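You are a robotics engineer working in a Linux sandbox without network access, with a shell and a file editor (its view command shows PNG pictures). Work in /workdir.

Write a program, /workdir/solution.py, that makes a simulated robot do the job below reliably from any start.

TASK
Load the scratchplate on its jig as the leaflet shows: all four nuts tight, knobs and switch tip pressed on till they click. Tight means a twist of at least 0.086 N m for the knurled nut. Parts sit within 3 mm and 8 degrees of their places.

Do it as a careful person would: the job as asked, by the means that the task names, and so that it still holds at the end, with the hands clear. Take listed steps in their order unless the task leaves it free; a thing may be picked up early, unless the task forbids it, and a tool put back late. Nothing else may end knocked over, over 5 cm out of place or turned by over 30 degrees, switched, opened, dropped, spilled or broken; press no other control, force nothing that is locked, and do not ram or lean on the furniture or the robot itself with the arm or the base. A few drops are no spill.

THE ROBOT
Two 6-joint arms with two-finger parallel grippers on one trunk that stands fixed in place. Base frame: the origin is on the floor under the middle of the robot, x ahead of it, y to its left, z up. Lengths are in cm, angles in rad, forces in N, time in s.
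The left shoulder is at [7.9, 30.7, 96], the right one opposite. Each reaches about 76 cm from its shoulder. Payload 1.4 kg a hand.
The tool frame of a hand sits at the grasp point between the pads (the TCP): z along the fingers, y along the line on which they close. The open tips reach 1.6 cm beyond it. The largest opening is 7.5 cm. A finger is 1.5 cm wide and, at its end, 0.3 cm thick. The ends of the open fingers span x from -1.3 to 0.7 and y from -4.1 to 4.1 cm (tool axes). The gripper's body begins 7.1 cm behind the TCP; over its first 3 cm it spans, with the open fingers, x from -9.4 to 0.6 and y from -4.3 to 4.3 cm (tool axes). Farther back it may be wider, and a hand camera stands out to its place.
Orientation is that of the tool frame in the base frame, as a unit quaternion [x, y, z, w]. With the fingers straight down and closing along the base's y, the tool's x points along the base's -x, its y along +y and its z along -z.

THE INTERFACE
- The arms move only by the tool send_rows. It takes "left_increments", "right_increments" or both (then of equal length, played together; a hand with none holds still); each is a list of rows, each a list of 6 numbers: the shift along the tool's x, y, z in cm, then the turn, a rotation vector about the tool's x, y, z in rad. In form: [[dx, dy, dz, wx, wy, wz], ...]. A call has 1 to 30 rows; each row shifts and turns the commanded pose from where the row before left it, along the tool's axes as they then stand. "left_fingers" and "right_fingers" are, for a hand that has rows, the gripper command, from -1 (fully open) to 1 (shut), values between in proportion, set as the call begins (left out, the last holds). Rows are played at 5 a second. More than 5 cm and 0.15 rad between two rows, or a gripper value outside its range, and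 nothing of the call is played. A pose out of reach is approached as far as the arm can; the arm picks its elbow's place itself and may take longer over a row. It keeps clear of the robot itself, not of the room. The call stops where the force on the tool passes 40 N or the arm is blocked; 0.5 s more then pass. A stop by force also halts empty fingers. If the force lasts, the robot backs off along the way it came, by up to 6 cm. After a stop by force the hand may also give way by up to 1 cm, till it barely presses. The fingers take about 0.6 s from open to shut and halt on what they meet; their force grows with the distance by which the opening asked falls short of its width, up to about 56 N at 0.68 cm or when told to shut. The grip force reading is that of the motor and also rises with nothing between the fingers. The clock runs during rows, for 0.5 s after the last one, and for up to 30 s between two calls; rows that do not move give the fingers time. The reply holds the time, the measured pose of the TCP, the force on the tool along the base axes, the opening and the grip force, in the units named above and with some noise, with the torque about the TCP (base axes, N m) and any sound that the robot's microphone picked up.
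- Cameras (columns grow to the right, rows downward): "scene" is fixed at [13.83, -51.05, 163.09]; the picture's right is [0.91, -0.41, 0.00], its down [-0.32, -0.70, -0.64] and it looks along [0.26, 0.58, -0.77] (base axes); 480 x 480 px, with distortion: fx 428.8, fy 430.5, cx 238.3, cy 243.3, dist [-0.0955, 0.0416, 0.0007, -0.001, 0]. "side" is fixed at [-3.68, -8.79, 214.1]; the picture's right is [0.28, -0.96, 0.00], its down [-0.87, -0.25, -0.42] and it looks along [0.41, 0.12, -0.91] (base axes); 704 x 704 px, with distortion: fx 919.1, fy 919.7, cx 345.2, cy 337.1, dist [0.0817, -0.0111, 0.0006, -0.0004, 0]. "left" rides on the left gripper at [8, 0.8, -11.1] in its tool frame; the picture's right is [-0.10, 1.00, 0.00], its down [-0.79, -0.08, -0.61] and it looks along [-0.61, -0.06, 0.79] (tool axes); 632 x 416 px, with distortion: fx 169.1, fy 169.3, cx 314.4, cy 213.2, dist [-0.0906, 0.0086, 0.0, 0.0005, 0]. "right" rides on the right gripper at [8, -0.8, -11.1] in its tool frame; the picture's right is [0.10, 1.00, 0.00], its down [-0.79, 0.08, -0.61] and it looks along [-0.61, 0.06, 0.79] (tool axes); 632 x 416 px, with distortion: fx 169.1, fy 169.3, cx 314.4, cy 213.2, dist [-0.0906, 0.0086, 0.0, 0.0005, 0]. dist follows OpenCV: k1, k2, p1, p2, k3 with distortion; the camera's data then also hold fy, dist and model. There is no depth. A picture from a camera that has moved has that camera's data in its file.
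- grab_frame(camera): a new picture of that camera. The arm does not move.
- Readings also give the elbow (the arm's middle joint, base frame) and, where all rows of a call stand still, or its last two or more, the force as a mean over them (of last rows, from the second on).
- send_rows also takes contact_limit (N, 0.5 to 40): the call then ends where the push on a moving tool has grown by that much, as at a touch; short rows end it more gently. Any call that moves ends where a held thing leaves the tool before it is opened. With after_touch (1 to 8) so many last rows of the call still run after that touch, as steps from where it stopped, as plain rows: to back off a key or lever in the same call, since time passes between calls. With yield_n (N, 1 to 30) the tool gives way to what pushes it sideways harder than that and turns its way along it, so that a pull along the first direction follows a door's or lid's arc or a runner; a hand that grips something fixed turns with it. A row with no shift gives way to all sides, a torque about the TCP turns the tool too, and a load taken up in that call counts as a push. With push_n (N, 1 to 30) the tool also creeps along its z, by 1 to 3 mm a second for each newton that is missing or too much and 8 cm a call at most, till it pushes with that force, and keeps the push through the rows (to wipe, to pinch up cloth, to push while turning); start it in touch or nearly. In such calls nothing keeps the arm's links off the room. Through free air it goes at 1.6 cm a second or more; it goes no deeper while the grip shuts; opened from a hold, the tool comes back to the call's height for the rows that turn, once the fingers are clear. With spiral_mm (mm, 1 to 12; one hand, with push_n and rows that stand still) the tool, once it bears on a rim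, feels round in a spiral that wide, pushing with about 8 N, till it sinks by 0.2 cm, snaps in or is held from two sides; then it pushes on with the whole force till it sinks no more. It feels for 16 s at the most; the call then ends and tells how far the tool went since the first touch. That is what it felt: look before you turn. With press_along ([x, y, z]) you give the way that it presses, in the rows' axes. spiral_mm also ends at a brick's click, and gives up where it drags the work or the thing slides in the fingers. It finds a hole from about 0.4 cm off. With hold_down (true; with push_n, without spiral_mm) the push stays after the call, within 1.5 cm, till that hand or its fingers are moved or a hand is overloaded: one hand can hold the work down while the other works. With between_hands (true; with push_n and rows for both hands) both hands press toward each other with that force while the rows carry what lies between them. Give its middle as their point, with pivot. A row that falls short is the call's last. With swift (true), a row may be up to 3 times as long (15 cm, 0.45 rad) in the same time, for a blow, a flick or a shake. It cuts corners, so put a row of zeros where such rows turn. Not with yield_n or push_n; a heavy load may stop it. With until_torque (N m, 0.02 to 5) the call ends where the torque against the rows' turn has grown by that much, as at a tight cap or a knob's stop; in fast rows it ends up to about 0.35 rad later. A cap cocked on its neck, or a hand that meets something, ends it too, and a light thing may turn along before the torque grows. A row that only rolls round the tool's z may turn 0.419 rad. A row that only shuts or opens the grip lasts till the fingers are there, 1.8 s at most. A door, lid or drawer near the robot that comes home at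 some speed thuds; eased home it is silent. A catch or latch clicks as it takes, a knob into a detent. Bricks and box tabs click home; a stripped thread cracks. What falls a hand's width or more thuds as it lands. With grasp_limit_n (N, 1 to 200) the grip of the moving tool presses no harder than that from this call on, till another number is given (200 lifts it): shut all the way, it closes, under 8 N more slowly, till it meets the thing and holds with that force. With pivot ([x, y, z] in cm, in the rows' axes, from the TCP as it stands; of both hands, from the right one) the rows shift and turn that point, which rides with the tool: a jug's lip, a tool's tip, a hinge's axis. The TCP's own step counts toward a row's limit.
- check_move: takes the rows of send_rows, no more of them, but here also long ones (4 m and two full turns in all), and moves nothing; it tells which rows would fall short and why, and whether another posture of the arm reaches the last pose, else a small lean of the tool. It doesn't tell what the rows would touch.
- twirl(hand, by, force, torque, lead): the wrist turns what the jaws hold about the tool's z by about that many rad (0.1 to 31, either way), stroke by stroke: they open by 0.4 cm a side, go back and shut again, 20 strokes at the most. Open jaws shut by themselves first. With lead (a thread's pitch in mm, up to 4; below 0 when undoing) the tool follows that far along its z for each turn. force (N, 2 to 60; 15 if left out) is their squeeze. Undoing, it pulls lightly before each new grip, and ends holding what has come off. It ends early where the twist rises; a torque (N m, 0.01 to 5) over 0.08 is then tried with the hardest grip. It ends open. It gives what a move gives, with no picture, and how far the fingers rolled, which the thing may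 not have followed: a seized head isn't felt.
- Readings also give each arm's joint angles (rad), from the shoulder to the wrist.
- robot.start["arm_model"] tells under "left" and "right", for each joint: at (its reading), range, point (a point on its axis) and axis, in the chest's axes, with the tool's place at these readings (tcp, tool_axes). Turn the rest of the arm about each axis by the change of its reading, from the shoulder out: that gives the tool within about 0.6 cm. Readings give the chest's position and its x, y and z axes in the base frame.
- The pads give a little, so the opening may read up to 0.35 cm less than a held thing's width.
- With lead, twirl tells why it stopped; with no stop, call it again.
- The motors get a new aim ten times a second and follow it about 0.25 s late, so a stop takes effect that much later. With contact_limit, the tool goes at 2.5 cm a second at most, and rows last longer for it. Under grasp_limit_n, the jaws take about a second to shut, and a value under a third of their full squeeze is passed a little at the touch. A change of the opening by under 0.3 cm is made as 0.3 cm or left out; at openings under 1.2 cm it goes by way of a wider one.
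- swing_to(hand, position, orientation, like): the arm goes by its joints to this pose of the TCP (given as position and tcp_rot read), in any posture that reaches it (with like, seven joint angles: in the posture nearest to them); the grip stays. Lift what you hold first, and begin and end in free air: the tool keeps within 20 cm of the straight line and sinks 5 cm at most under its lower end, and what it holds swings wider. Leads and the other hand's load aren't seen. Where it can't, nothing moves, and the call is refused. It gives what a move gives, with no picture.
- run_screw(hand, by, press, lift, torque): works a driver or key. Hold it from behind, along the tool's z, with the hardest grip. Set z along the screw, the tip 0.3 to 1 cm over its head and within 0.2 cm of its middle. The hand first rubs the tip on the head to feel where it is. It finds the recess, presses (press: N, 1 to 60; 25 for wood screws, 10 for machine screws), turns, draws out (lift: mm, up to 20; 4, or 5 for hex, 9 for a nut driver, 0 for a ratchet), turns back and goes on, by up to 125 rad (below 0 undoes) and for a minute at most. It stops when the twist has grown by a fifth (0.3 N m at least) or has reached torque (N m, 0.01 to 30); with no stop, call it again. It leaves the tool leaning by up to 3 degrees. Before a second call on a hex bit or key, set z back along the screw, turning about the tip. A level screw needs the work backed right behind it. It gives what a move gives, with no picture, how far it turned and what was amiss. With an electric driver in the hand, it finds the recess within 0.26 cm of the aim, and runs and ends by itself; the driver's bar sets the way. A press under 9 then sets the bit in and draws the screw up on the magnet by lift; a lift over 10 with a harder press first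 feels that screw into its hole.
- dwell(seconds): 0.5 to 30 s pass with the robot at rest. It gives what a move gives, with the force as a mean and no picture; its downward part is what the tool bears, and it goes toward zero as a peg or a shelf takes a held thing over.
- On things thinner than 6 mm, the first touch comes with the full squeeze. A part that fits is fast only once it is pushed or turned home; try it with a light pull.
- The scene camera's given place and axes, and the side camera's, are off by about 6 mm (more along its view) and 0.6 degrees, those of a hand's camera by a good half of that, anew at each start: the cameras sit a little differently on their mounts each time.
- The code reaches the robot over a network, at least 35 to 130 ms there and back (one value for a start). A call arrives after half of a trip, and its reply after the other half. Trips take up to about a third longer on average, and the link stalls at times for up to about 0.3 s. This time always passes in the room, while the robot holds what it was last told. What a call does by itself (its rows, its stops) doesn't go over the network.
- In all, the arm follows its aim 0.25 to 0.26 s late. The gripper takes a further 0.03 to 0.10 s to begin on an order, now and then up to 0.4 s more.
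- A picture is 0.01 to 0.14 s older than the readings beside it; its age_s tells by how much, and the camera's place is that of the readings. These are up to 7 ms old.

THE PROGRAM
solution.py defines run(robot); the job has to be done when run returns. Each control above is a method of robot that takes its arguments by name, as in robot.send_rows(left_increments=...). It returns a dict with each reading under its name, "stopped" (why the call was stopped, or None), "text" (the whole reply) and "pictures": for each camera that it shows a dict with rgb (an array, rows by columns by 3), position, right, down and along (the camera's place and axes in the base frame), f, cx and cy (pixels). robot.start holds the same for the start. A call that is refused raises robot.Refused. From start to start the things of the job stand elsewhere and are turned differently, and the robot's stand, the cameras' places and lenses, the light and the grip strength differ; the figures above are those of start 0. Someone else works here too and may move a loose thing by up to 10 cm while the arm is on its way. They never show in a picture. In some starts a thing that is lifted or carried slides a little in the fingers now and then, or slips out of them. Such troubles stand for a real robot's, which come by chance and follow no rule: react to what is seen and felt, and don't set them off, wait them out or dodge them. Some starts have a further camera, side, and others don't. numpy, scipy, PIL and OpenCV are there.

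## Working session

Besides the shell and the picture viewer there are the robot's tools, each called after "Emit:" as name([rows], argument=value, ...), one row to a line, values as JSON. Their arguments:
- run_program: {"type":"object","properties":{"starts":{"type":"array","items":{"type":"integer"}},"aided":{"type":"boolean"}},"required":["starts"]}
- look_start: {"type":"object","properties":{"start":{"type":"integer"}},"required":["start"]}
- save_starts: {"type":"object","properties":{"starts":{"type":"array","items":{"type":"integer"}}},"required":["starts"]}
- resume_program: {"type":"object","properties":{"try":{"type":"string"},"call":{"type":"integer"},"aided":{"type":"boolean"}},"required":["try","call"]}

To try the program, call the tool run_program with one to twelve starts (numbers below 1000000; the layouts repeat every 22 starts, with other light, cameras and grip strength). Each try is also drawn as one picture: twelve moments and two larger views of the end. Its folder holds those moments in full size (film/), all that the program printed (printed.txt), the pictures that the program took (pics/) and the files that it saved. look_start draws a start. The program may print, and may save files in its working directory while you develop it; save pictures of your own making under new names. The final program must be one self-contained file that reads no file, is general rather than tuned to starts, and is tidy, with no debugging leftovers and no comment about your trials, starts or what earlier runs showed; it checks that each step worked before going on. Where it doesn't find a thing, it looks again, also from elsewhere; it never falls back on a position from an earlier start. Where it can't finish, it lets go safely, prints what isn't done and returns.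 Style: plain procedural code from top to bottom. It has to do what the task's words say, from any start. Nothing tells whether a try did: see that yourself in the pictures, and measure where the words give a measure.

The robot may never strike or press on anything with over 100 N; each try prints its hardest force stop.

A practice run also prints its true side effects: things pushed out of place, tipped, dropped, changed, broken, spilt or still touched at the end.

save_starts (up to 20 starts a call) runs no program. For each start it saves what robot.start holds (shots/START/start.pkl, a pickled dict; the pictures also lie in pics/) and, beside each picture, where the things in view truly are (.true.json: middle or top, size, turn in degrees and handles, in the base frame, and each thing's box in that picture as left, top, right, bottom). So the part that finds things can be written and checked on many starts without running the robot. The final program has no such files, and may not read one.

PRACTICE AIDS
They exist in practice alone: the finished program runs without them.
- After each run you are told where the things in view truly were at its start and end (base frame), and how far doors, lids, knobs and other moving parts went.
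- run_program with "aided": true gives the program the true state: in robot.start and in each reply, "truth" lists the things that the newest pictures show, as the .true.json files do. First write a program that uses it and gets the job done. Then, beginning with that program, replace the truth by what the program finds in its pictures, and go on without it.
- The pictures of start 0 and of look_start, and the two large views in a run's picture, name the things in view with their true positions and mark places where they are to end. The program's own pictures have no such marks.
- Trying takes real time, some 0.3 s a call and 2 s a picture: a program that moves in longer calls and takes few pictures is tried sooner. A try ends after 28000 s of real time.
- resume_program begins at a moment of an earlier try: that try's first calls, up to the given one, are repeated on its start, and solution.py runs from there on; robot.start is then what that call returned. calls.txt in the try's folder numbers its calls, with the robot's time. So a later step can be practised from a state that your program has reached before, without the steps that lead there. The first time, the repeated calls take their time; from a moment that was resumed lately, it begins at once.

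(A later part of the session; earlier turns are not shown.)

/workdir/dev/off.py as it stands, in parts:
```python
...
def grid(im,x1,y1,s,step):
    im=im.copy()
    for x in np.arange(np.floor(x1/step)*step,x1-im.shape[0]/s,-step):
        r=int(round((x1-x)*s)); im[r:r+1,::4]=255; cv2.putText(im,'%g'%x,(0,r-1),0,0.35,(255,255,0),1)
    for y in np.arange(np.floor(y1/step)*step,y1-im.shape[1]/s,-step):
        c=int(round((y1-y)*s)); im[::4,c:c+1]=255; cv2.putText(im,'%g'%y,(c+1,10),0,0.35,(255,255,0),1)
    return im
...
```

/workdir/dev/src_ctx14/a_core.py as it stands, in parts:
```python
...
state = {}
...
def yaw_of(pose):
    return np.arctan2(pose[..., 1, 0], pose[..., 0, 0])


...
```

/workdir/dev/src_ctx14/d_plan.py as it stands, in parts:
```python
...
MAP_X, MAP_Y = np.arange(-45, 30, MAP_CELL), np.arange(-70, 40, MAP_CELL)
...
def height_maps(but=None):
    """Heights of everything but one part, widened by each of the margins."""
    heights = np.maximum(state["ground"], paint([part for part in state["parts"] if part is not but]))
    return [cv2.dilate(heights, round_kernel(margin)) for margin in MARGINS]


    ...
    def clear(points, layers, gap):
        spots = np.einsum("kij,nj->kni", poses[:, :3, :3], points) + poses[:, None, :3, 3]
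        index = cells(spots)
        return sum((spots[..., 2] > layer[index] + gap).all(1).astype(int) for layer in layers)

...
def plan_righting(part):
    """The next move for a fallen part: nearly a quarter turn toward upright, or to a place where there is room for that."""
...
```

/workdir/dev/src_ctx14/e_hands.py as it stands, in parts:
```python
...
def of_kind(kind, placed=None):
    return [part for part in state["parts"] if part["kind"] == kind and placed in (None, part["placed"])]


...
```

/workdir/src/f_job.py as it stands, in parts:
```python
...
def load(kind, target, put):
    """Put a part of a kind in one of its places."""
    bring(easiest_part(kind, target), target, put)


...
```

```bash
cd /workdir; sed -n 1,330p src/c_parts.py
```

```text
# ------------------------------------------------------------------- parts

def prism(outline, bottom, top, sharp=False):
    """An upright convex solid: its bounding planes and points along its edges."""
    rim = edge_points(outline, 0.0, 0.3)
    sides = np.roll(outline, -1, 0) - outline
    normals = np.c_[sides[:, 1], -sides[:, 0]] / np.linalg.norm(sides, axis=1, keepdims=True)
    planes = np.vstack([np.c_[normals, np.zeros(len(normals)), -(normals * outline).sum(1)],
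                        [[0, 0, 1, -top], [0, 0, -1, bottom]]])
    return dict(outline=outline, bottom=bottom, top=top, rim=rim, planes=planes, sharp=sharp)


def stadium(length, width):
    return oblong(length, width, width / 2, count=6)


def rod(diameter, bottom, top):
    return prism(disc(diameter, count=max(12, int(diameter * 11))), bottom, top)


def box(length, width, bottom, top, middle=(0, 0)):
    return prism(oblong(length, width, 0, middle), bottom, top, True)


SHAPES = {
    "pickup": [prism(stadium(8.36, 2.42), 0, 0.17), prism(stadium(6.47, 1.26), 0.17, 1.75),
               prism(stadium(6.6, 1.39), 1.75, 1.9)],
    "cap": [prism(stadium(6.98, 1.84), 0, 1.82)],
    "switch": [box(1.53, 1.76, 0, 2.53), rod(0.87, 2.53, 3.32), rod(0.38, 3.32, 4.93)],
    "pot": [rod(2.38, 0, 1.37), box(0.9, 1.58, 0, 1.16, (-1.44, 0)), rod(0.86, 1.37, 2.29), rod(0.59, 2.29, 3.68),
            *(box(0.38, 0.26, 0.3, 1.17, (-1.71, y)) for y in (-0.5, 0, 0.5))],
    "jack": [box(2.35, 1.85, 0, 2.18), rod(0.91, 2.18, 3.07)],
    "nut": [rod(1.52, 0, 0.38), rod(0.98, 0.37, 0.38)],
    "knob": [rod(1.9, 0, 1.49)],
    "tip": [rod(0.84, 0, 1.55)],
    "strip": [box(19.3, 2.8, 0, 0.3)],
    "peg": [rod(1.2, 0, 2.0)],
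}


PLATE_OUTLINE = np.array([
    (6.95, 11.4), (6.4, 11.52), (5.7, 11.45), (5.25, 11.22), (4.45, 10.6), (2.95, 10.2), (1.75, 10.13), (-1.2, 10.13),
    (-2.3, 10.28), (-3.65, 10.68), (-4.5, 11.22), (-5.5, 12.12), (-6.2, 12.48), (-6.7, 12.56), (-7.35, 12.44),
    (-7.76, 12.2), (-8.03, 11.8), (-8.13, 11.2), (-7.72, 8.9), (-7.52, 6.5), (-7.52, -5.05), (-7.33, -7.0),
    (-6.9, -8.85), (-6.55, -9.9), (-5.85, -10.9), (-4.95, -11.58), (-4.0, -11.92), (-3.3, -11.98), (-2.2, -11.82),
    (-1.63, -11.52), (-1.2, -10.9), (-0.48, -8.45), (0.08, -7.24), (0.55, -6.9), (1.45, -6.58), (2.05, -6.48),
    (7.0, -6.37), (7.5, -6.18), (7.88, -5.77), (8.13, -4.5), (8.12, -0.7), (7.78, 9.45), (7.6, 10.75), (7.35, 11.12)])
PLATE_HOLES = [stadium(7.1, 1.92) + slot for slot in SLOTS] + [disc(1.0, stud, 12) for stud in STUDS]
PLATE_THICKNESS = 0.2
SHAPES["plate"] = np.vstack([edge_points(PLATE_OUTLINE, PLATE_THICKNESS * 0.75, 0.6)]
                            + [edge_points(hole, PLATE_THICKNESS * 0.75, 0.35, -1) for hole in PLATE_HOLES])


PLATE_BODIES = [prism(piece[ConvexHull(piece).vertices], 0, PLATE_THICKNESS)
                for piece in (PLATE_OUTLINE[PLATE_OUTLINE[:, 1] > -7.3], PLATE_OUTLINE[19:33])]
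JIG_BODY = prism(JIG_OUTLINE, 0, JIG_TOP)


def moved_planes(planes, pose):
    return planes @ inv(pose)


def hull_planes(points):
    return np.unique(ConvexHull(points).equations.round(5), axis=0)


def behind(points, eye, planes, margin=0.03):
    """Which points a convex solid hides from the eye."""
    start, end = points @ planes[:, :3].T + planes[:, 3] + margin, planes[:, :3] @ eye + planes[:, 3] + margin
    share = start / np.where(abs(start - end) < 1e-9, 1e-9, start - end)
    enter = np.where(start > 0, np.where(end > 0, 2, share), 0).max(1)
    leave = np.where((start <= 0) & (end > 0), share, 1).min(1)
    return enter < leave


def seen_edges(shape, eye):
    """Points, tangents and outward normals of a shape's edges that show from an eye, in its frame."""
    rows = []
    for solid in shape:
        rim = solid["rim"]
        facing = ((eye - rim[:, 0]) * rim[:, 2]).sum(1) > 0
        for height, way in ((solid["top"], 1), (solid["bottom"], -1)):
            edge = rim[facing | (way * (eye[2] - height) > 0)].copy()
            edge[:, 0, 2] = height
            rows.append(edge)
        front = solid["planes"][:-2] @ np.append(eye, 1) > 0
        count = max(1, int((solid["top"] - solid["bottom"]) / 0.25))
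        heights = solid["bottom"] + (np.arange(count) + 1) / (count + 1) * (solid["top"] - solid["bottom"])
        for k in np.flatnonzero((front != np.roll(front, 1)) | (front & solid["sharp"])):
            outward = solid["planes"][k, :3] + solid["planes"][:-2][k - 1, :3]
            rows.append([[[*solid["outline"][k], z], [0, 0, 1], outward] for z in heights])
    rows = np.vstack(rows)
    for solid in shape if len(shape) > 1 else ():
        rows = rows[~behind(rows[:, 0], eye, solid["planes"])]
    return rows


def hand_solids(view):
    """The hand's own solids in a view, as planes in the bench frame."""
    tool = view["pose"] @ inv(view["mount"])
    blocks = [on_finger(block, side, view["opening"]) for block in FINGER_BLOCKS for side in (1, -1)]
    return [moved_planes(hull_planes(block), tool) for block in blocks + BODY_BLOCKS]


def shown_edges(view, shape, pose, others=()):
    """Edges of a shape at a bench pose that neither the hand nor other solids hide in a view."""
    eye = view["pose"][:3, 3]
    rows = shape if isinstance(shape, np.ndarray) else seen_edges(shape, apply(inv(pose), eye))
    points = apply(pose, rows[:, 0])
    if "solids" not in view:
        view["solids"] = hand_solids(view)
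    keep = in_frame(view, pixels(view, points)) & (apply(inv(view["pose"]), points)[:, 2] > 1)
    for planes in view["solids"]:
        keep &= ~behind(points, eye, planes, -0.1)
    for planes in others:
        keep &= ~behind(points, eye, planes)
    return rows[keep]


def contrast(view):
    """The picture with its dark tones spread, and the local direction of its edges."""
    if "tones" not in view:
        view["tones"] = 110 * np.log(view["soft"] + 25)
        across, down = (cv2.Sobel(view["tones"], -1, *order) / 8 for order in ((1, 0), (0, 1)))
        grain = np.dstack([(across ** 2 - down ** 2).mean(2), 2 * (across * down).mean(2), (across ** 2 + down ** 2).mean(2)])
        grain = cv2.GaussianBlur(grain, (0, 0), 0.6)
        view["grain"] = grain[..., :2] / (grain[..., 2:] + 16)
    return view["tones"], view["grain"]


def spots_at(view, poses, points):
    """Pixels of a thing's points for each of its poses."""
    into = inv(view["pose"]) @ poses
    return project(view, np.einsum("kij,nj->kni", into[:, :3, :3], points) + into[:, None, :3, 3])


def edge_agreement(view, spots, normals):
    """From -1 to 1 for each spot: how well an edge of the picture runs across the normal there."""
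    grain = sample(contrast(view)[1], spots, cv2.INTER_LINEAR)
    return grain[..., 0] * (normals[:, 0] ** 2 - normals[:, 1] ** 2) + grain[..., 1] * 2 * normals[:, 0] * normals[:, 1]


def edge_scores(views, shape, poses, others=()):
    """How well the edges in the views fit each of many poses, all near the middle one."""
    middle, total, count = poses[len(poses) // 2], np.zeros(len(poses)), 0
    for view in views:
        rows = shown_edges(view, shape, middle, others)
        if len(rows) > 5:
            normals = edge_normals(view, inv(view["pose"]) @ middle, *rows.transpose(1, 0, 2))[1]
            total += edge_agreement(view, spots_at(view, poses, rows[:, 0]), normals).sum(1)
            count += len(rows)
    return total / (count + 10)


def grain_round(view, poses, points):
    """The direction of the picture's edges at and round a thing's points, for each of its poses."""
    around = 1.2 * np.array([(0, 0), (1, 0), (-1, 0), (0, 1), (0, -1)])
    return sample(contrast(view)[1], spots_at(view, poses, points)[:, :, None] + around, cv2.INTER_LINEAR)


def search_pose(views, shape, poses, others=()):
    scores = edge_scores(views, shape, poses, others)
    return poses[np.argmax(scores)], float(scores.max())


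def nearest_edges(view, spots, normals, span):
    """The strongest change of colour along each normal: how far off it is, and its strength."""
    steps = np.arange(-span - 1, span + 1.01, 0.5)
    along = normals[:, ::-1] * [1, -1]
    line = spots[:, None] + steps[None, :, None] * normals[:, None]
    profile = sum(sample(contrast(view)[0], line + k * along[:, None]) for k in (-0.7, 0.7)) / 2
    change, steps = profile[:, 2:] - profile[:, :-2], steps[1:-1]
    strength = np.sqrt((change ** 2).mean(2))
    peaks = (strength[:, 1:-1] >= strength[:, :-2]) & (strength[:, 1:-1] >= strength[:, 2:])
    best = 1 + np.argmax(peaks * np.minimum(strength[:, 1:-1], 25) * np.exp(-(steps[1:-1] / span) ** 2), 1)
    before, peak, after = (strength[np.arange(len(best)), best + k] for k in (-1, 0, 1))
    offset = steps[best] + 0.5 * np.clip(0.5 * (before - after) / np.minimum(before - 2 * peak + after, -1e-6), -1, 1)
    rise = change[np.arange(len(best)), best].mean(1)
    return offset + PART_BLEED * np.tanh(rise / 20), np.where(peaks.any(1), peak, 0)


PART_BLEED = 0.33


def fit_pose(views, shape, pose, spread, others=(), frame=None, spans=(2.5, 2, 1.5, 1.5)):
    """Refine a shape's pose by its edges. spread: how far it may be off, along and about the frame's axes."""
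    frame = pose if frame is None else frame
    spread, offset = np.maximum(spread, 1e-4), np.zeros(6)

    def placed(six):
        return frame @ to_pose(six) @ inv(frame) @ pose

    for span in spans:
        found = []
        for view in views:
            rows = shown_edges(view, shape, placed(offset), others)
            if len(rows) > 5:
                spots, normals = edge_normals(view, inv(view["pose"]) @ placed(offset), *rows.transpose(1, 0, 2))
                away, strength = nearest_edges(view, spots, normals, span)
                found.append((view, rows[:, 0], spots + away[:, None] * normals, normals, strength))
        if not found:
            return pose, 0.0
        trust = np.concatenate([np.clip((strength - 2.5) / 8, 0, 1) for *_, strength in found])

        def misses(six):
            return np.concatenate([((pixels(view, apply(placed(six), points)) - seen) * normals).sum(1)
                                   for view, points, seen, normals, _ in found])

        for _ in range(2):
            miss, slope = jacobian(misses, offset)
            weight = 2 * trust / (1 + (miss / (span / 3.5)) ** 2)
            offset = offset - np.linalg.solve(slope.T @ (weight[:, None] * slope) + np.diag(spread ** -2),
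                                              slope.T @ (weight * miss) + offset / spread ** 2)
    return placed(offset), float((trust * (abs(miss) < 0.6)).sum() / (len(miss) + 5))


# ------------------------------------------------------------ finding them

def tints(view):
    """Lightness, redness and blueness of each pixel, as logarithms, against the green bench top."""
    if "tints" not in view:
        logs = np.log(view["soft"] + 6)
        values = np.dstack([logs.mean(2), logs[..., 0] - logs[..., 1], logs[..., 2] - logs[..., 1]])
        green = values[(view["hidden"] == 0) & (values[..., 1] + values[..., 2] < -0.2) & (values[..., 1] < -0.02)]
        view["tints"] = values - (np.median(green, 0) if len(green) > 500 else np.array([4.6, -0.15, -0.23])).astype(np.float32)
    return view["tints"]


COLOURS = {
    "green": ((0.0, 0.0, 0.0), (0.6, 0.06, 0.06)),
    "cream": ((0.65, 0.24, 0.02), (0.25, 0.06, 0.07)),
    "black": ((-0.9, 0.22, 0.12), (0.5, 0.07, 0.10)),
    "steel": ((0.3, 0.22, 0.08), (0.45, 0.06, 0.09)),
    "brass": ((-0.1, 0.43, -0.55), (0.5, 0.10, 0.25)),
    "shell": ((-0.4, 0.85, -0.28), (0.5, 0.22, 0.25)),
    "coil": ((-1.0, 0.72, -0.55), (0.5, 0.25, 0.35)),
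    "copper": ((-0.5, 0.85, -0.54), (0.5, 0.14, 0.2)),
    "wood": ((0.25, 0.40, -0.25), (0.45, 0.06, 0.09)),
    "amber": ((0.0, 0.66, -0.75), (0.5, 0.14, 0.3)),
}


def likeness(values, colours):
    """From 0 to 1: how much tints look like the nearest of some colours."""
    return np.max([np.exp(-0.3 * (((values - mean) / spread) ** 2).sum(-1))
                   for mean, spread in np.float32([COLOURS[name] for name in colours.split()])], 0)


# What shows of each kind: colours, height, filled outline, holes in it, weight.
PATCHES = {
    "plate": [("shell", 1.4, PLATE_OUTLINE, PLATE_HOLES, 1.0)],
    "cap": [("cream", 1.8, stadium(7.0, 1.8), [], 1.0)],
    "pickup": [("black coil", 0.3, stadium(8.3, 2.3), [], 0.9), ("steel", 1.9, stadium(6.0, 0.6), [], 0.6)],
    "jack": [("black", 1.9, oblong(2.35, 1.85), [], 0.8), ("steel", 2.8, disc(0.9), [], 0.6)],
    "pot": [("steel", 1.3, disc(2.3), [], 0.8), ("brass", 3.1, disc(0.6), [], 0.5),
            ("brass coil", 1.1, oblong(0.7, 1.5, 0, (-1.55, 0)), [], 0.5)],
    "knob": [("black", 1.3, disc(1.9), [], 1.3)],
    "strip": [("wood brass", 0.3, oblong(19.3, 2.8), [], 1.3)],
    "nut": [("brass", 1.75, disc(1.5), [disc(0.8)], 1.3)],
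    "switch": [("steel", 2.55, oblong(1.55, 1.75), [], 0.9), ("steel", 3.2, disc(0.8), [], 0.5)],
    "tip": [("amber", 0.4, oblong(1.5, 0.7), [], 1.3)],
}
COUNTS = {"plate": 1, "cap": 3, "pickup": 3, "jack": 1, "pot": 2, "knob": 2, "strip": 1, "nut": 4, "switch": 1, "tip": 1}
PERIODS = {"plate": 2 * np.pi, "pot": 2 * np.pi, "tip": 2 * np.pi, "knob": 0.0, "nut": 0.0}
ROUND = ("knob", "nut", "tip")
REST_HEIGHTS = {"plate": 1.2, "nut": 1.32, "tip": 0.42}
CELL = 0.2
BENCH_REGION = (-27.5, 16, -52, 20)
LYING = turn(1, np.pi / 2) @ shift(0, 0, -0.78)


def resting(kind, x, y, yaw):
    """Pose of a loose part as it lies about on the bench."""
    return flat(x, y, yaw, REST_HEIGHTS.get(kind, 0.0)) @ (LYING if kind == "tip" else np.eye(4))


def colour_layer(views, colours, height, xs, ys):
    """For a level grid: how much its points look like some colours, in the mean over the views."""
    grid = np.stack([*np.meshgrid(xs, ys, indexing="ij"), np.full((len(xs), len(ys)), height)], -1).astype(np.float32)
    total, weights = 0.0, 2e-5
    for view in views:
        points = apply(inv(view["pose"]), grid)
        spots = project(view, points)
        distance = np.linalg.norm(points, axis=-1)
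        valid = (points[..., 2] > 1) & in_frame(view, spots, 2) & (sample(view["hidden"], spots, cv2.INTER_NEAREST) == 0)
        weight = valid * (view["pose"][2, 3] - height) / distance ** 3
        total, weights = total + weight * sample(likeness(tints(view), colours), spots, cv2.INTER_LINEAR), weights + weight
    return (total / weights).astype(np.float32)


def stencil(outline, holes, yaw):
    """Weights that sum the inside of an outline and subtract a band round it."""
    half = int(np.linalg.norm(outline, axis=1).max() / CELL) + 5
    fine = np.zeros((8 * half + 4,) * 2, np.uint8)
    for shape, value in [(outline, 255)] + [(hole, 0) for hole in holes]:
        spots = (shape @ turn(2, yaw)[:2, :2].T / CELL + half) * 4 + 1.5
        cv2.fillPoly(fine, [np.round(spots[:, ::-1] * 16).astype(np.int32)], value, shift=4)
    band = cv2.dilate(fine, cv2.getStructuringElement(cv2.MORPH_ELLIPSE, (29, 29))) - cv2.dilate(fine, np.ones((5, 5)))
    inside, band = (cv2.resize(mask.astype(np.float32), None, fx=0.25, fy=0.25, interpolation=cv2.INTER_AREA)
                    for mask in (fine, band))
    return inside / inside.sum() - band / band.sum()


def candidates(views, kind, region, count):
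    """The places in a region (x from, x to, y from, y to) whose colours look most like a kind."""
    large = kind in ("plate", "strip")
    margin = 14 if large else 5
    xs, ys = (np.arange(low - margin, high + margin, CELL) for low, high in (region[:2], region[2:]))
    layers = [colour_layer(views, colours, height, xs, ys) for colours, height, *_ in PATCHES[kind]]
    yaws = np.arange(0, PERIODS.get(kind, np.pi) + 1e-3, rad(3 if large else 10))
    best, best_yaw = np.full(layers[0].shape, -9.0), np.zeros(layers[0].shape)
    for yaw in yaws:
        scores = sum(weight * cv2.filter2D(layer, -1, stencil(outline, holes, yaw))
                     for layer, (_, _, outline, holes, weight) in zip(layers, PATCHES[kind]))
        best_yaw[scores > best] = yaw
        best = np.maximum(best, scores)
    edge = int(margin / CELL)
    best[:edge], best[-edge:], best[:, :edge], best[:, -edge:] = -9, -9, -9, -9
    found = []
    for _ in range(count):
        i, j = np.unravel_index(np.argmax(best), best.shape)
        found.append((float(best[i, j]), xs[i], ys[j], best_yaw[i, j]))
        best[max(0, i - 7):i + 8, max(0, j - 7):j + 8] = -9
    return found


def corners(solid):
    return np.vstack([np.c_[solid["outline"], np.full(len(solid["outline"]), z)] for z in (solid["bottom"], solid["top"])])
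```

```bash
cd /workdir; ls runs | tail -30; ls runs/041_start217 | head -40; cat dev/off.py; sed -n 330,420p src/c_parts.py
```

```text
034_start99
035_start41
036_start41
037_start41
038_start198
038_start199
038_start200
038_start201
038_start202
038_start203
038_start204
038_start205
038_start206
038_start207
038_start208
038_start209
039_start204
040_start204
041_start210
041_start211
041_start212
041_start213
041_start214
041_start215
041_start216
041_start217
041_start218
041_start219
041_start220
041_start221
calls.txt
ck126.pkl
ck149.pkl
ck172.pkl
ck189.pkl
ck226.pkl
ck248.pkl
ck265.pkl
ck345.pkl
ck372.pkl
ck435.pkl
ck504.pkl
ck572.pkl
ck64.pkl
ck645.pkl
ck86.pkl
film
film.png
out.txt
pics
printed.txt
solution.py
state.pkl
views.pks
import sys,pickle,glob,os,json
_src=''.join(open(f).read() for f in sorted(glob.glob('/workdir/src/[a-y]_*.py')))
exec(compile(_src,'SRC','exec'))
def note(*w): print(*w)
def tr(p): return None
def agree(): return None
np.set_printoptions(precision=3,suppress=True,linewidth=200)
def views(run,calls=None):
    if os.path.exists(f'/workdir/runs/{run}/views.pks'):
        V=[];f=open(f'/workdir/runs/{run}/views.pks','rb')
        try:
            while 1: V.append(pickle.load(f))
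        except (EOFError,pickle.UnpicklingError): pass
    else: V=pickle.load(open(f'/workdir/runs/{run}/views.pkl','rb'))
    if calls is not None: V=[v for v in V if v['call'] in calls]
    for v in V: v['soft']=cv2.GaussianBlur(v['rgb'].astype(np.float32),(0,0),0.7)
    return V
def load_state(run):
    state.clear(); state.update(pickle.load(open(f'/workdir/runs/{run}/state.pkl','rb')))
def sheet(ims,n,path='/workdir/v/a.png'):
    H=max(i.shape[0] for i in ims);W=max(i.shape[1] for i in ims)
    ims=[np.pad(i,((0,H-i.shape[0]),(0,W-i.shape[1]),(0,0))) for i in ims]
    while len(ims)%n: ims.append(np.zeros_like(ims[0]))
    cv2.imwrite(path,np.clip(np.vstack([np.hstack(ims[i:i+n]) for i in range(0,len(ims),n)]),0,255)[:,:,::-1].astype(np.uint8))
def zoom(v,p,size=6,N=300,gain=1.0,lines=()):
    """virtual pinhole, upright, aimed at bench point p; size cm across"""
    c=v['pose'][:3,3];p=np.array(p,float);z=(p-c)/norm(p-c);x=np.cross(z,[0,0,1.]);x/=norm(x);y=np.cross(z,x)
    g=(np.arange(N)-N/2+.5)*size/N
    P=p+g[None,:,None]*x+g[:,None,None]*y
    im=np.clip(sample(v['rgb'].astype('f4'),pixels(v,P))*gain,0,255).astype(np.uint8).copy()
    for L,col in lines:
        d=np.asarray(L,float)-c;k=norm(p-c)/(d@z);uv=np.c_[d@x*k,d@y*k]*N/size+N/2-.5
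        cv2.polylines(im,[np.round(uv*16).astype(np.int32)],True,col,1,cv2.LINE_AA,4)
    return im
def label(im,t):
    cv2.putText(im,str(t),(3,14),0,0.45,(255,255,0),1,cv2.LINE_AA);return im
def old_views(run):
    V=views(run)
    for v in V: v['pose']=shift(0,0,0.2)@v['pose']
    return V
def top(v,z,x0,x1,y0,y1,s,gain=1.):
    im,ok=from_above(v,z,np.arange(x1,x0,-1/s),np.arange(y1,y0,-1/s)); return np.clip(im*ok[...,None]*gain,0,255).astype('u1')
def grid(im,x1,y1,s,step):
    im=im.copy()
    for x in np.arange(np.floor(x1/step)*step,x1-im.shape[0]/s,-step):
        r=int(round((x1-x)*s)); im[r:r+1,::4]=255; cv2.putText(im,'%g'%x,(0,r-1),0,0.35,(255,255,0),1)
    for y in np.arange(np.floor(y1/step)*step,y1-im.shape[1]/s,-step):
        c=int(round((y1-y)*s)); im[::4,c:c+1]=255; cv2.putText(im,'%g'%y,(c+1,10),0,0.35,(255,255,0),1)
    return im
def zoom_fit(v,shape,pose,size=6,N=300,gain=1.3,others=(),at=None):
    rows=shown_edges(v,shape,pose,others)
    p=apply(pose,[0,0,0 if isinstance(shape,np.ndarray) else max(s['top'] for s in shape)/2]) if at is None else np.array(at,float)
    im=zoom(v,p,size,N,gain)
    c=v['pose'][:3,3];z=(p-c)/norm(p-c);x=np.cross(z,[0,0,1.]);x/=norm(x);y=np.cross(z,x)
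    d=apply(pose,rows[:,0])-c;k=norm(p-c)/(d@z);uv=np.c_[d@x*k,d@y*k]*N/size+N/2-.5
    for q in uv: cv2.circle(im,tuple(np.round(q*16).astype(int)),14,(255,0,255),-1,cv2.LINE_AA,4)
    return im
YAW0={'pickup':90,'cap':90,'switch':90,'pot':90,'jack':90,'nut':0,'knob':0}
NAME={'coil':'pickup','pickup cap':'cap','switch':'switch','potent':'pot','jack':'jack','nut':'nut','knob':'knob','plate':'plate'}
def truths(v,run=None):
    out=[]
    T=v['truth'] if run is None else [t for w in run for t in (w['truth'] or [])]
    for t in {tuple(t['centre']):t for t in T}.values():
        k=[b for a,b in NAME.items() if a in t['name']][0]
        out.append((k,inv(v['bench'])@flat(t['centre'][0],t['centre'][1],rad(t['yaw']+90),t['foot_top_z'][0])))
    return out
def show(v,k=1,extra=()):
    im=cv2.resize(v['rgb'],None,fx=k,fy=k,interpolation=cv2.INTER_CUBIC).copy()
    cs,_=cv2.findContours(cv2.resize(v['hidden'],None,fx=k,fy=k),cv2.RETR_LIST,cv2.CHAIN_APPROX_NONE);cv2.drawContours(im,cs,-1,(0,255,255),1)
    for pts,col in [(JIG_EDGES[:,0],(255,0,255))]+list(extra):
        for q in pixels(v,pts)[apply(inv(v['pose']),pts)[:,2]>1]: cv2.circle(im,tuple(np.round(((q+.5)*k-.5)*16).astype(int)),10,col,-1,cv2.LINE_AA,4)
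    return im
def plot(series,W=420,H=300,title=''):
    """series: list of (x,y)"""
    im=np.full((H,W,3),30,np.uint8);X=np.concatenate([np.ravel(s[0]) for s in series]);Y=np.concatenate([np.ravel(s[1]) for s in series])
    x0,x1,y0,y1=X.min(),X.max()+1e-9,Y.min(),Y.max()+1e-9
    f=lambda x,y:np.c_[10+(np.asarray(x)-x0)/(x1-x0)*(W-20),H-10-(np.asarray(y)-y0)/(y1-y0)*(H-40)]
    for L in (([x0,x1],[0,0]),([0,0],[y0,y1])): cv2.polylines(im,[f(*L).astype(np.int32)],False,(90,90,90))
    for s,c in zip(series,[(255,80,80),(80,255,80),(100,150,255),(255,255,0),(255,0,255),(0,255,255)]*5):
        P=f(s[0],s[1]);cv2.polylines(im,[(P*16).astype(np.int32)],False,c,1,cv2.LINE_AA,4)
        for p in P: cv2.circle(im,tuple((p*16).astype(int)),24,c,-1,cv2.LINE_AA,4)
    return label(im,'%s x %.3g..%.3g y %.3g..%.3g'%(title,x0,x1,y0,y1))
KN={'pickup':'coil','cap':'cap','pot':'potent','switch':'toggle','jack':'jack','nut':'nut','knob':'knob','plate':'plate'}
def true_bench(run):
    st=pickle.load(open('/workdir/shots/%d/start.pkl'%(int(run.split('start')[1])%22),'rb'))
    import re
    T=json.load(open(glob.glob('/workdir/shots/%d/pics/*scene.true.json'%(int(run.split('start')[1])%22))[0]))
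    T=T if isinstance(T,list) else T['things']
    n=np.array([t['centre'] for t in T if 'nut' in t['name']]);y=rad([t for t in T if 'nut' in t['name']][0]['yaw']+90)
    return flat(*n.mean(0)[:2],y,74)@shift(20.7,25.1)
OFF={'pot':0.35}
def true_of(v,part,B):
    """upright truth pose nearest to a part"""
    kind=part['kind'];T=[t for t in v['truth'] or [] if KN.get(kind,'zz') in t['name']]
    if not T: return None
    t=min(T,key=lambda t:norm(apply(inv(B),t['centre'])[:2]-part['pose'][:2,3]))
    P=inv(B)@flat(t['centre'][0],t['centre'][1],rad(t['yaw']+90),t['foot_top_z'][0])@shift(OFF.get(kind,0),0)
    if kind not in('pot','plate') and abs(wrap(yaw_of(P)-yaw_of(part['pose'])))>1.6: P=P@turn(2,np.pi)
    return P
def held_of(v): return [p for p,h in zip(v['parts'],v['held']) if h][0]
    return np.vstack([np.c_[solid["outline"], np.full(len(solid["outline"]), z)] for z in (solid["bottom"], solid["top"])])


def bodies(kind):
    return PLATE_BODIES if kind == "plate" else SHAPES[kind]


def points_of(kind, pose):
    return apply(pose, np.vstack([corners(solid) for solid in bodies(kind)]))


def grounded(kind, pose, height=0.0):
    """The pose moved up or down till its lowest point is at a height."""
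    return shift(0, 0, height - points_of(kind, pose)[:, 2].min()) @ pose


def upright(part):
    return part["pose"][2, 2] > 0.8


def solids(parts, but=None):
    """The parts' convex solids as planes in the bench frame."""
    return [moved_planes(solid["planes"], part["pose"]) for part in parts if part is not but
            for solid in bodies(part["kind"])]


def carry(hand, tool):
    """Move the held part along with the tool."""
    part = state[hand]["held"]
    if part:
        part["pose"] = tool @ part["grip"]


def nearest_views(views, pose, count):
    """The views that show a place best."""
    def worth(view):
        point = apply(inv(view["pose"]), pose[:3, 3] + [0, 0, 1])
        spot = project(view, point)[None]
        clear = point[2] > 1 and in_frame(view, spot, 10)[0] and not sample(view["hidden"], spot, cv2.INTER_NEAREST)[0]
        return clear * view["pose"][2, 3] / norm(point) ** 3
    return [view for view in sorted(views, key=worth, reverse=True)[:count] if worth(view) > 0]


def nudges(pose, reach_by, count, yaws=(0.0,)):
    """Poses on a level grid round one, turned about the upright; the given one is in the middle."""
    steps = np.linspace(-reach_by, reach_by, count)
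    x, y, yaw = (grid.ravel() for grid in np.meshgrid(steps, steps, yaws, indexing="ij"))
    return flat(pose[0, 3] + x, pose[1, 3] + y, yaw) @ shift(-pose[0, 3], -pose[1, 3]) @ pose


def colour_match(views, kind, pose):
    """From 0 to 1: how well the views show a kind's colours at a pose."""
    if kind in COATS and pose[2, 2] < 0.8:
        return float(coat_scores(views, kind, pose[None])[0])
    base = pose @ inv(resting(kind, 0, 0, 0))
    matches, weights = [], []
    for colours, height, outline, holes, weight in PATCHES[kind]:
        middle = outline.mean(0)
        inner = middle + (edge_points(outline, height, 0.4)[:, 0, :2] - middle) * (0.85 if holes else 0.6)
        points = apply(base, np.c_[inner, np.full(len(inner), height)])
        values = []
        for view in views:
            spots = pixels(view, points)
            clear = in_frame(view, spots) & (sample(view["hidden"], spots, cv2.INTER_NEAREST) == 0)
            values += list(likeness(sample(tints(view), spots, cv2.INTER_LINEAR), colours)[clear])
        matches.append(np.mean(values) if values else 0.0)
        weights.append(weight)
    return float(np.average(matches, weights=weights))


LEVEL = np.array([0.2, 0.2, 0.0, 0.0, 0.0, 0.06])


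def amber_blot(view, point):
    """The tip's blot near a point: the eye, the ray to its middle, and its long axis. None if there is none."""
    eye = view["pose"][:3, 3]
    across = np.linalg.svd((point - eye)[None])[2][1:]
    grid = np.stack(np.meshgrid(*[np.arange(-2.6, 2.6, 0.05)] * 2), -1)
    _, redness, blueness = np.moveaxis(sample(tints(view), pixels(view, point + grid @ across), cv2.INTER_LINEAR), -1, 0)
    amber = cv2.morphologyEx(((redness > 0.36) & (blueness < -0.42)).astype(np.uint8), cv2.MORPH_CLOSE, round_kernel(0.3))
    outlines = cv2.findContours(amber, cv2.RETR_EXTERNAL, cv2.CHAIN_APPROX_SIMPLE)[0]
    filled = [cv2.fillConvexPoly(np.zeros_like(amber), cv2.convexHull(outline), 1) for outline in outlines]
    blots = [grid[mask > 0] for mask in filled if 150 < mask.sum() < 1050]
    if not blots:
        return None
    blot = min(blots, key=lambda blot: norm(blot.mean(0)))
    ray, (spreads, axes) = point + blot.mean(0) @ across - eye, np.linalg.eigh(np.cov(blot.T))
    return eye, ray / norm(ray), axes[:, 1] @ across * (1 - spreads[0] / spreads[1])


def fit_tip(views, pose):
```

View /workdir/runs/041_start217/film.png

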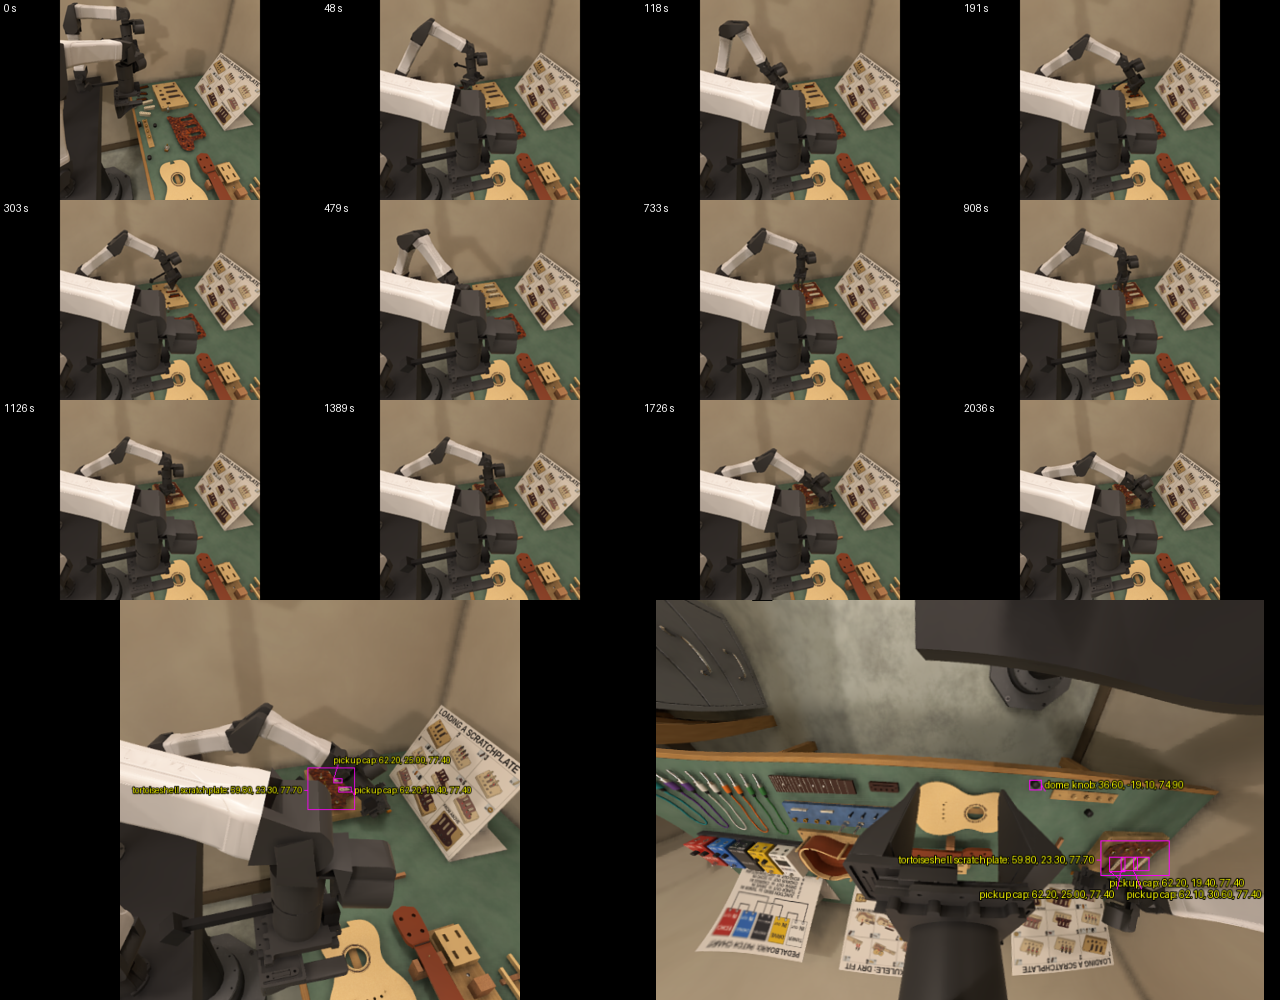

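```bash
cd /workdir; python3 - <<'E'
exec(open('dev/off.py').read())
state.clear();state.update(pickle.load(open('runs/035_start41/ck42.pkl','rb')))
for p in state['parts']: print(p['kind'],p['pose'][:3,3].round(1),round(float(yaw_of(p['pose'])),2),p['pose'][:3,2].round(2))
print(state['bench'][:3,3],yaw_of(state['bench']),state['wall'])
m=height_maps()[0]
im=np.clip(m*50,0,255).astype(np.uint8)[::-1,::-1]
im=np.dstack([im,np.maximum(im,state['bare'][::-1,::-1]*40),im]).astype('u1')
cv2.imwrite('v/a.png',grid(im,MAP_X[-1],MAP_Y[-1],10,5))
E
grep -n "tip" runs/041_start217/out.txt | head -30
```

```text
plate [  0.1 -32.1   1.2] -0.0 [-0.  0.  1.]
cap [-15.6  -8.8   0. ] -0.0 [-0.  0.  1.]
cap [-19.4 -13.6  -0. ] 2.73 [0. 0. 1.]
cap [-15.6  -3.3   0. ] 0.13 [0. 0. 1.]
pickup [-17.4   7.8   0. ] 2.81 [-0.  0.  1.]
pickup [-14.8  15.1  -0. ] 0.11 [-0. -0.  1.]
pickup [-18.9   1.1   0. ] -0.01 [-0. -0.  1.]
jack [-24.1 -21.   -0. ] 1.66 [-0. -0.  1.]
pot [-24.5  -5.6   0. ] -2.02 [ 0. -0.  1.]
pot [-13.7 -39.4  -0. ] 0.98 [-0. -0.  1.]
knob [-15.8 -23.7  -0. ] 0.0 [-0.  0.  1.]
knob [-23.1 -42.3  -0. ] -0.0 [-0.  0.  1.]
strip [-20.6 -27.1   0. ] 1.57 [-0.  0.  1.]
nut [-20.6 -19.4   1.3] 0.0 [-0.  0.  1.]
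nut [-20.6 -23.2   1.3] -0.0 [-0.  0.  1.]
nut [-20.6 -27.    1.3] -0.0 [-0.  0.  1.]
nut [-20.6 -30.7   1.3] -0.0 [-0. -0.  1.]
switch [ -5.4 -14.3   0. ] -2.88 [0. 0. 1.]
tip [ 12.7 -13.6   0.4] 3.03 [ 1.    0.08 -0.  ]
[60.489 22.195 74.   ] 0.0037011380085181546 20.89999999999485
299:[676 1454s] plan tip left None -43.59
300:[679 1470s] stroke tip left [-2.208 -0.     0.8  ] [-1.663 -0.689  0.   ] None
301:[680 1470s]   tip 0.0 [ 0.     0.181 -0.013 -0.008 -0.    -0.   ]
304:[722 1529s] plan tip left None -43.003
305:[723 1542s] stroke tip left [-2.113 -0.     0.8  ] [-0.609 -0.793  0.   ] None
306:[724 1542s]   tip 0.0 [ 0.     0.013  0.057 -0.068  0.     0.   ]
309:[766 1601s] plan tip left None -42.97
310:[767 1613s] stroke tip left [-2.113 -0.     0.8  ] [-0.609 -0.793  0.   ] None
311:[768 1613s]   tip 0.0 [-0.     0.109  0.081 -0.025 -0.    -0.   ]
314:[809 1670s] plan tip left None -42.967
315:[810 1683s] stroke tip left [-2.114 -0.     0.8  ] [-0.609 -0.793  0.   ] None
316:[811 1683s]   tip 0.0 [-0.     0.08   0.007 -0.064 -0.    -0.   ]
319:[831 1714s] plan tip left None -43.409
320:[832 1726s] stroke tip left [-2.111  0.     0.8  ] [-0.793 -0.609  0.   ] None
321:[833 1726s]   tip 0.0 [-0.    -0.126  0.1   -0.316 -0.    -0.   ]
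324:[896 1811s] plan tip left None -42.739
325:[898 1828s] stroke tip left [-2.116  0.     0.8  ] [-0.609 -0.793  0.   ] None
326:[899 1828s]   tip 0.0 [-0.     0.114  0.029 -0.109 -0.    -0.   ]
329:[940 1883s] plan tip left None -42.695
330:[942 1899s] stroke tip left [-2.116 -0.     0.8  ] [-0.609 -0.793  0.   ] None
331:[943 1899s]   tip 0.0 [ 0.     0.235 -0.019  0.081 -0.    -0.   ]
334:[983 1954s] plan tip left None -42.696
335:[985 1970s] stroke tip left [-2.116 -0.     0.8  ] [-0.609 -0.793  0.   ] None
336:[986 1970s]   tip 0.0 [ 0.     0.044 -0.057 -0.087 -0.     0.   ]
339:[1026 2024s] plan tip left None -40.946
```

```bash
cd /workdir; sed -n 292,304p runs/041_start217/out.txt | cut -c1-200; cat > dev/w68.py <<'E'
exec(open('dev/off.py').read())
import time
for run in sorted(glob.glob('runs/038_*')+glob.glob('runs/041_*')):
    cks=sorted(glob.glob(run+'/ck*.pkl'),key=lambda p:int(p.split('ck')[-1][:-4]))
    if not cks: print(run,'none');continue
    state.clear();state.update(pickle.load(open(cks[0],'rb')))
    tip=of_kind('tip')
    if not tip: print(run,'no tip');continue
    tip=tip[0];state['parts']=[tip];t=time.time()
    p=plan_righting(tip)
    print(run,int(run.split('start')[1])%22,tip['pose'][:3,3].round(1),tip['pose'][:3,2].round(1),round(p['merit'],1),p.get('hand'),round(time.time()-t,1),flush=True)
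E
python3 dev/w68.py
```

```text
[639 1404s]   TEXT send_rows stopped in row 6 (left hand): the torque grew by the amount asked; the commanded pose is now the measured one
[639 1406s]     tighten 0.018 True 1.47 -0.11 [ 0. -0. -0.]
[640 1408s]     back [-0.014  0.056 -0.104] [0. 0. 0.]
[641 1408s]   TEXT send_rows stopped in row 9 (left hand): the torque grew by the amount asked; the commanded pose is now the measured one
[641 1411s]     tighten 0.329 True 1.41 -0.07 [ 0. -0. -0.]
[645 1416s]   nut at 3.95 0.536 (84, 85) None
[645 1416s] CK nut [0. 0. 0. 0. 0. 0.]
[676 1454s] plan tip left None -43.59
[679 1470s] stroke tip left [-2.208 -0.     0.8  ] [-1.663 -0.689  0.   ] None
[680 1470s]   tip 0.0 [ 0.     0.181 -0.013 -0.008 -0.    -0.   ]
[684 1479s]   stroked [-0.199  0.064 -0.067]
[692 1492s]   now [ 13.015 -13.682   0.42 ] [ 0.994 -0.106 -0.   ] None
[722 1529s] plan tip left None -43.003
runs/038_start198 0 [  3.6 -17.    0.4] [0.9 0.4 0. ] -2.2 left 1.1
runs/038_start199 1 [-10.9 -38.3   0.4] [0.3 0.9 0. ] -2.9 right 1.4
runs/038_start200 2 [-13.1  -2.5   0.4] [-0.8  0.6  0. ] -0.2 left 0.7
runs/038_start201 3 [-11.1 -24.3   0.4] [ 0.2  1.  -0. ] -0.2 left 1.1
runs/038_start202 4 [-15.4 -32.8   0.4] [-0.8  0.6 -0. ] -0.2 left 0.8
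runs/038_start203 5 [-16.9 -35.    0.4] [ 0.9  0.3 -0. ] -1.8 right 1.8
runs/038_start204 6 [ -4.1 -16.7   0.4] [-1.   0.2 -0. ] -0.2 left 0.4
runs/038_start205 7 [-14.9 -12.7   0.4] [0.9 0.4 0. ] -1.7 left 2.1
runs/038_start206 8 [-13.7 -31.6   0.4] [0.9 0.3 0. ] -2.4 left 1.1
runs/038_start207 9 [-13.  -29.3   0.4] [ 0.9  0.3 -0. ] -2.2 left 1.7
runs/038_start208 10 [-13.8 -30.6   0.4] [ 0.9  0.5 -0. ] -1.8 left 2.7
runs/038_start209 11 [-10.6 -30.8   0.4] [-0.1  1.   0. ] -0.8 left 0.7
runs/041_start210 12 [-14.2 -11.    0.4] [0. 1. 0.] -0.2 left 0.8
runs/041_start211 13 [-10.5 -19.5   0.4] [0.3 1.  0. ] -2.2 right 1.2
runs/041_start212 14 [-24.  -13.3   0.4] [ 1.  -0.1  0. ] -0.9 left 1.0
runs/041_start213 15 [-10.1 -12.4   0.4] [-0.4  0.9  0. ] -2.2 left 0.7
runs/041_start214 16 [-23.8 -38.6   0.4] [-0.8  0.6  0. ] -2.2 left 1.2
runs/041_start215 17 [-14.6 -21.8   0.4] [-1.   0.1 -0. ] -0.2 left 1.0
runs/041_start216 18 [ -8.1 -24.3   0.4] [ 0.3  1.  -0. ] -0.2 left 0.8
runs/041_start217 19 [ 12.7 -13.5   0.4] [ 1. -0.  0.] -inf None 0.1
runs/041_start218 20 [-24.6 -17.4   0.4] [-0.5  0.9  0. ] -0.2 left 1.0
runs/041_start219 21 [-13.7 -22.8   0.4] [-1.   0.1 -0. ] -0.2 left 1.0
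runs/041_start220 0 [  3.6 -16.9   0.4] [1.  0.3 0. ] -2.2 left 1.1
runs/041_start221 1 [-11.  -38.3   0.4] [0.4 0.9 0. ] -2.9 right 1.4
```

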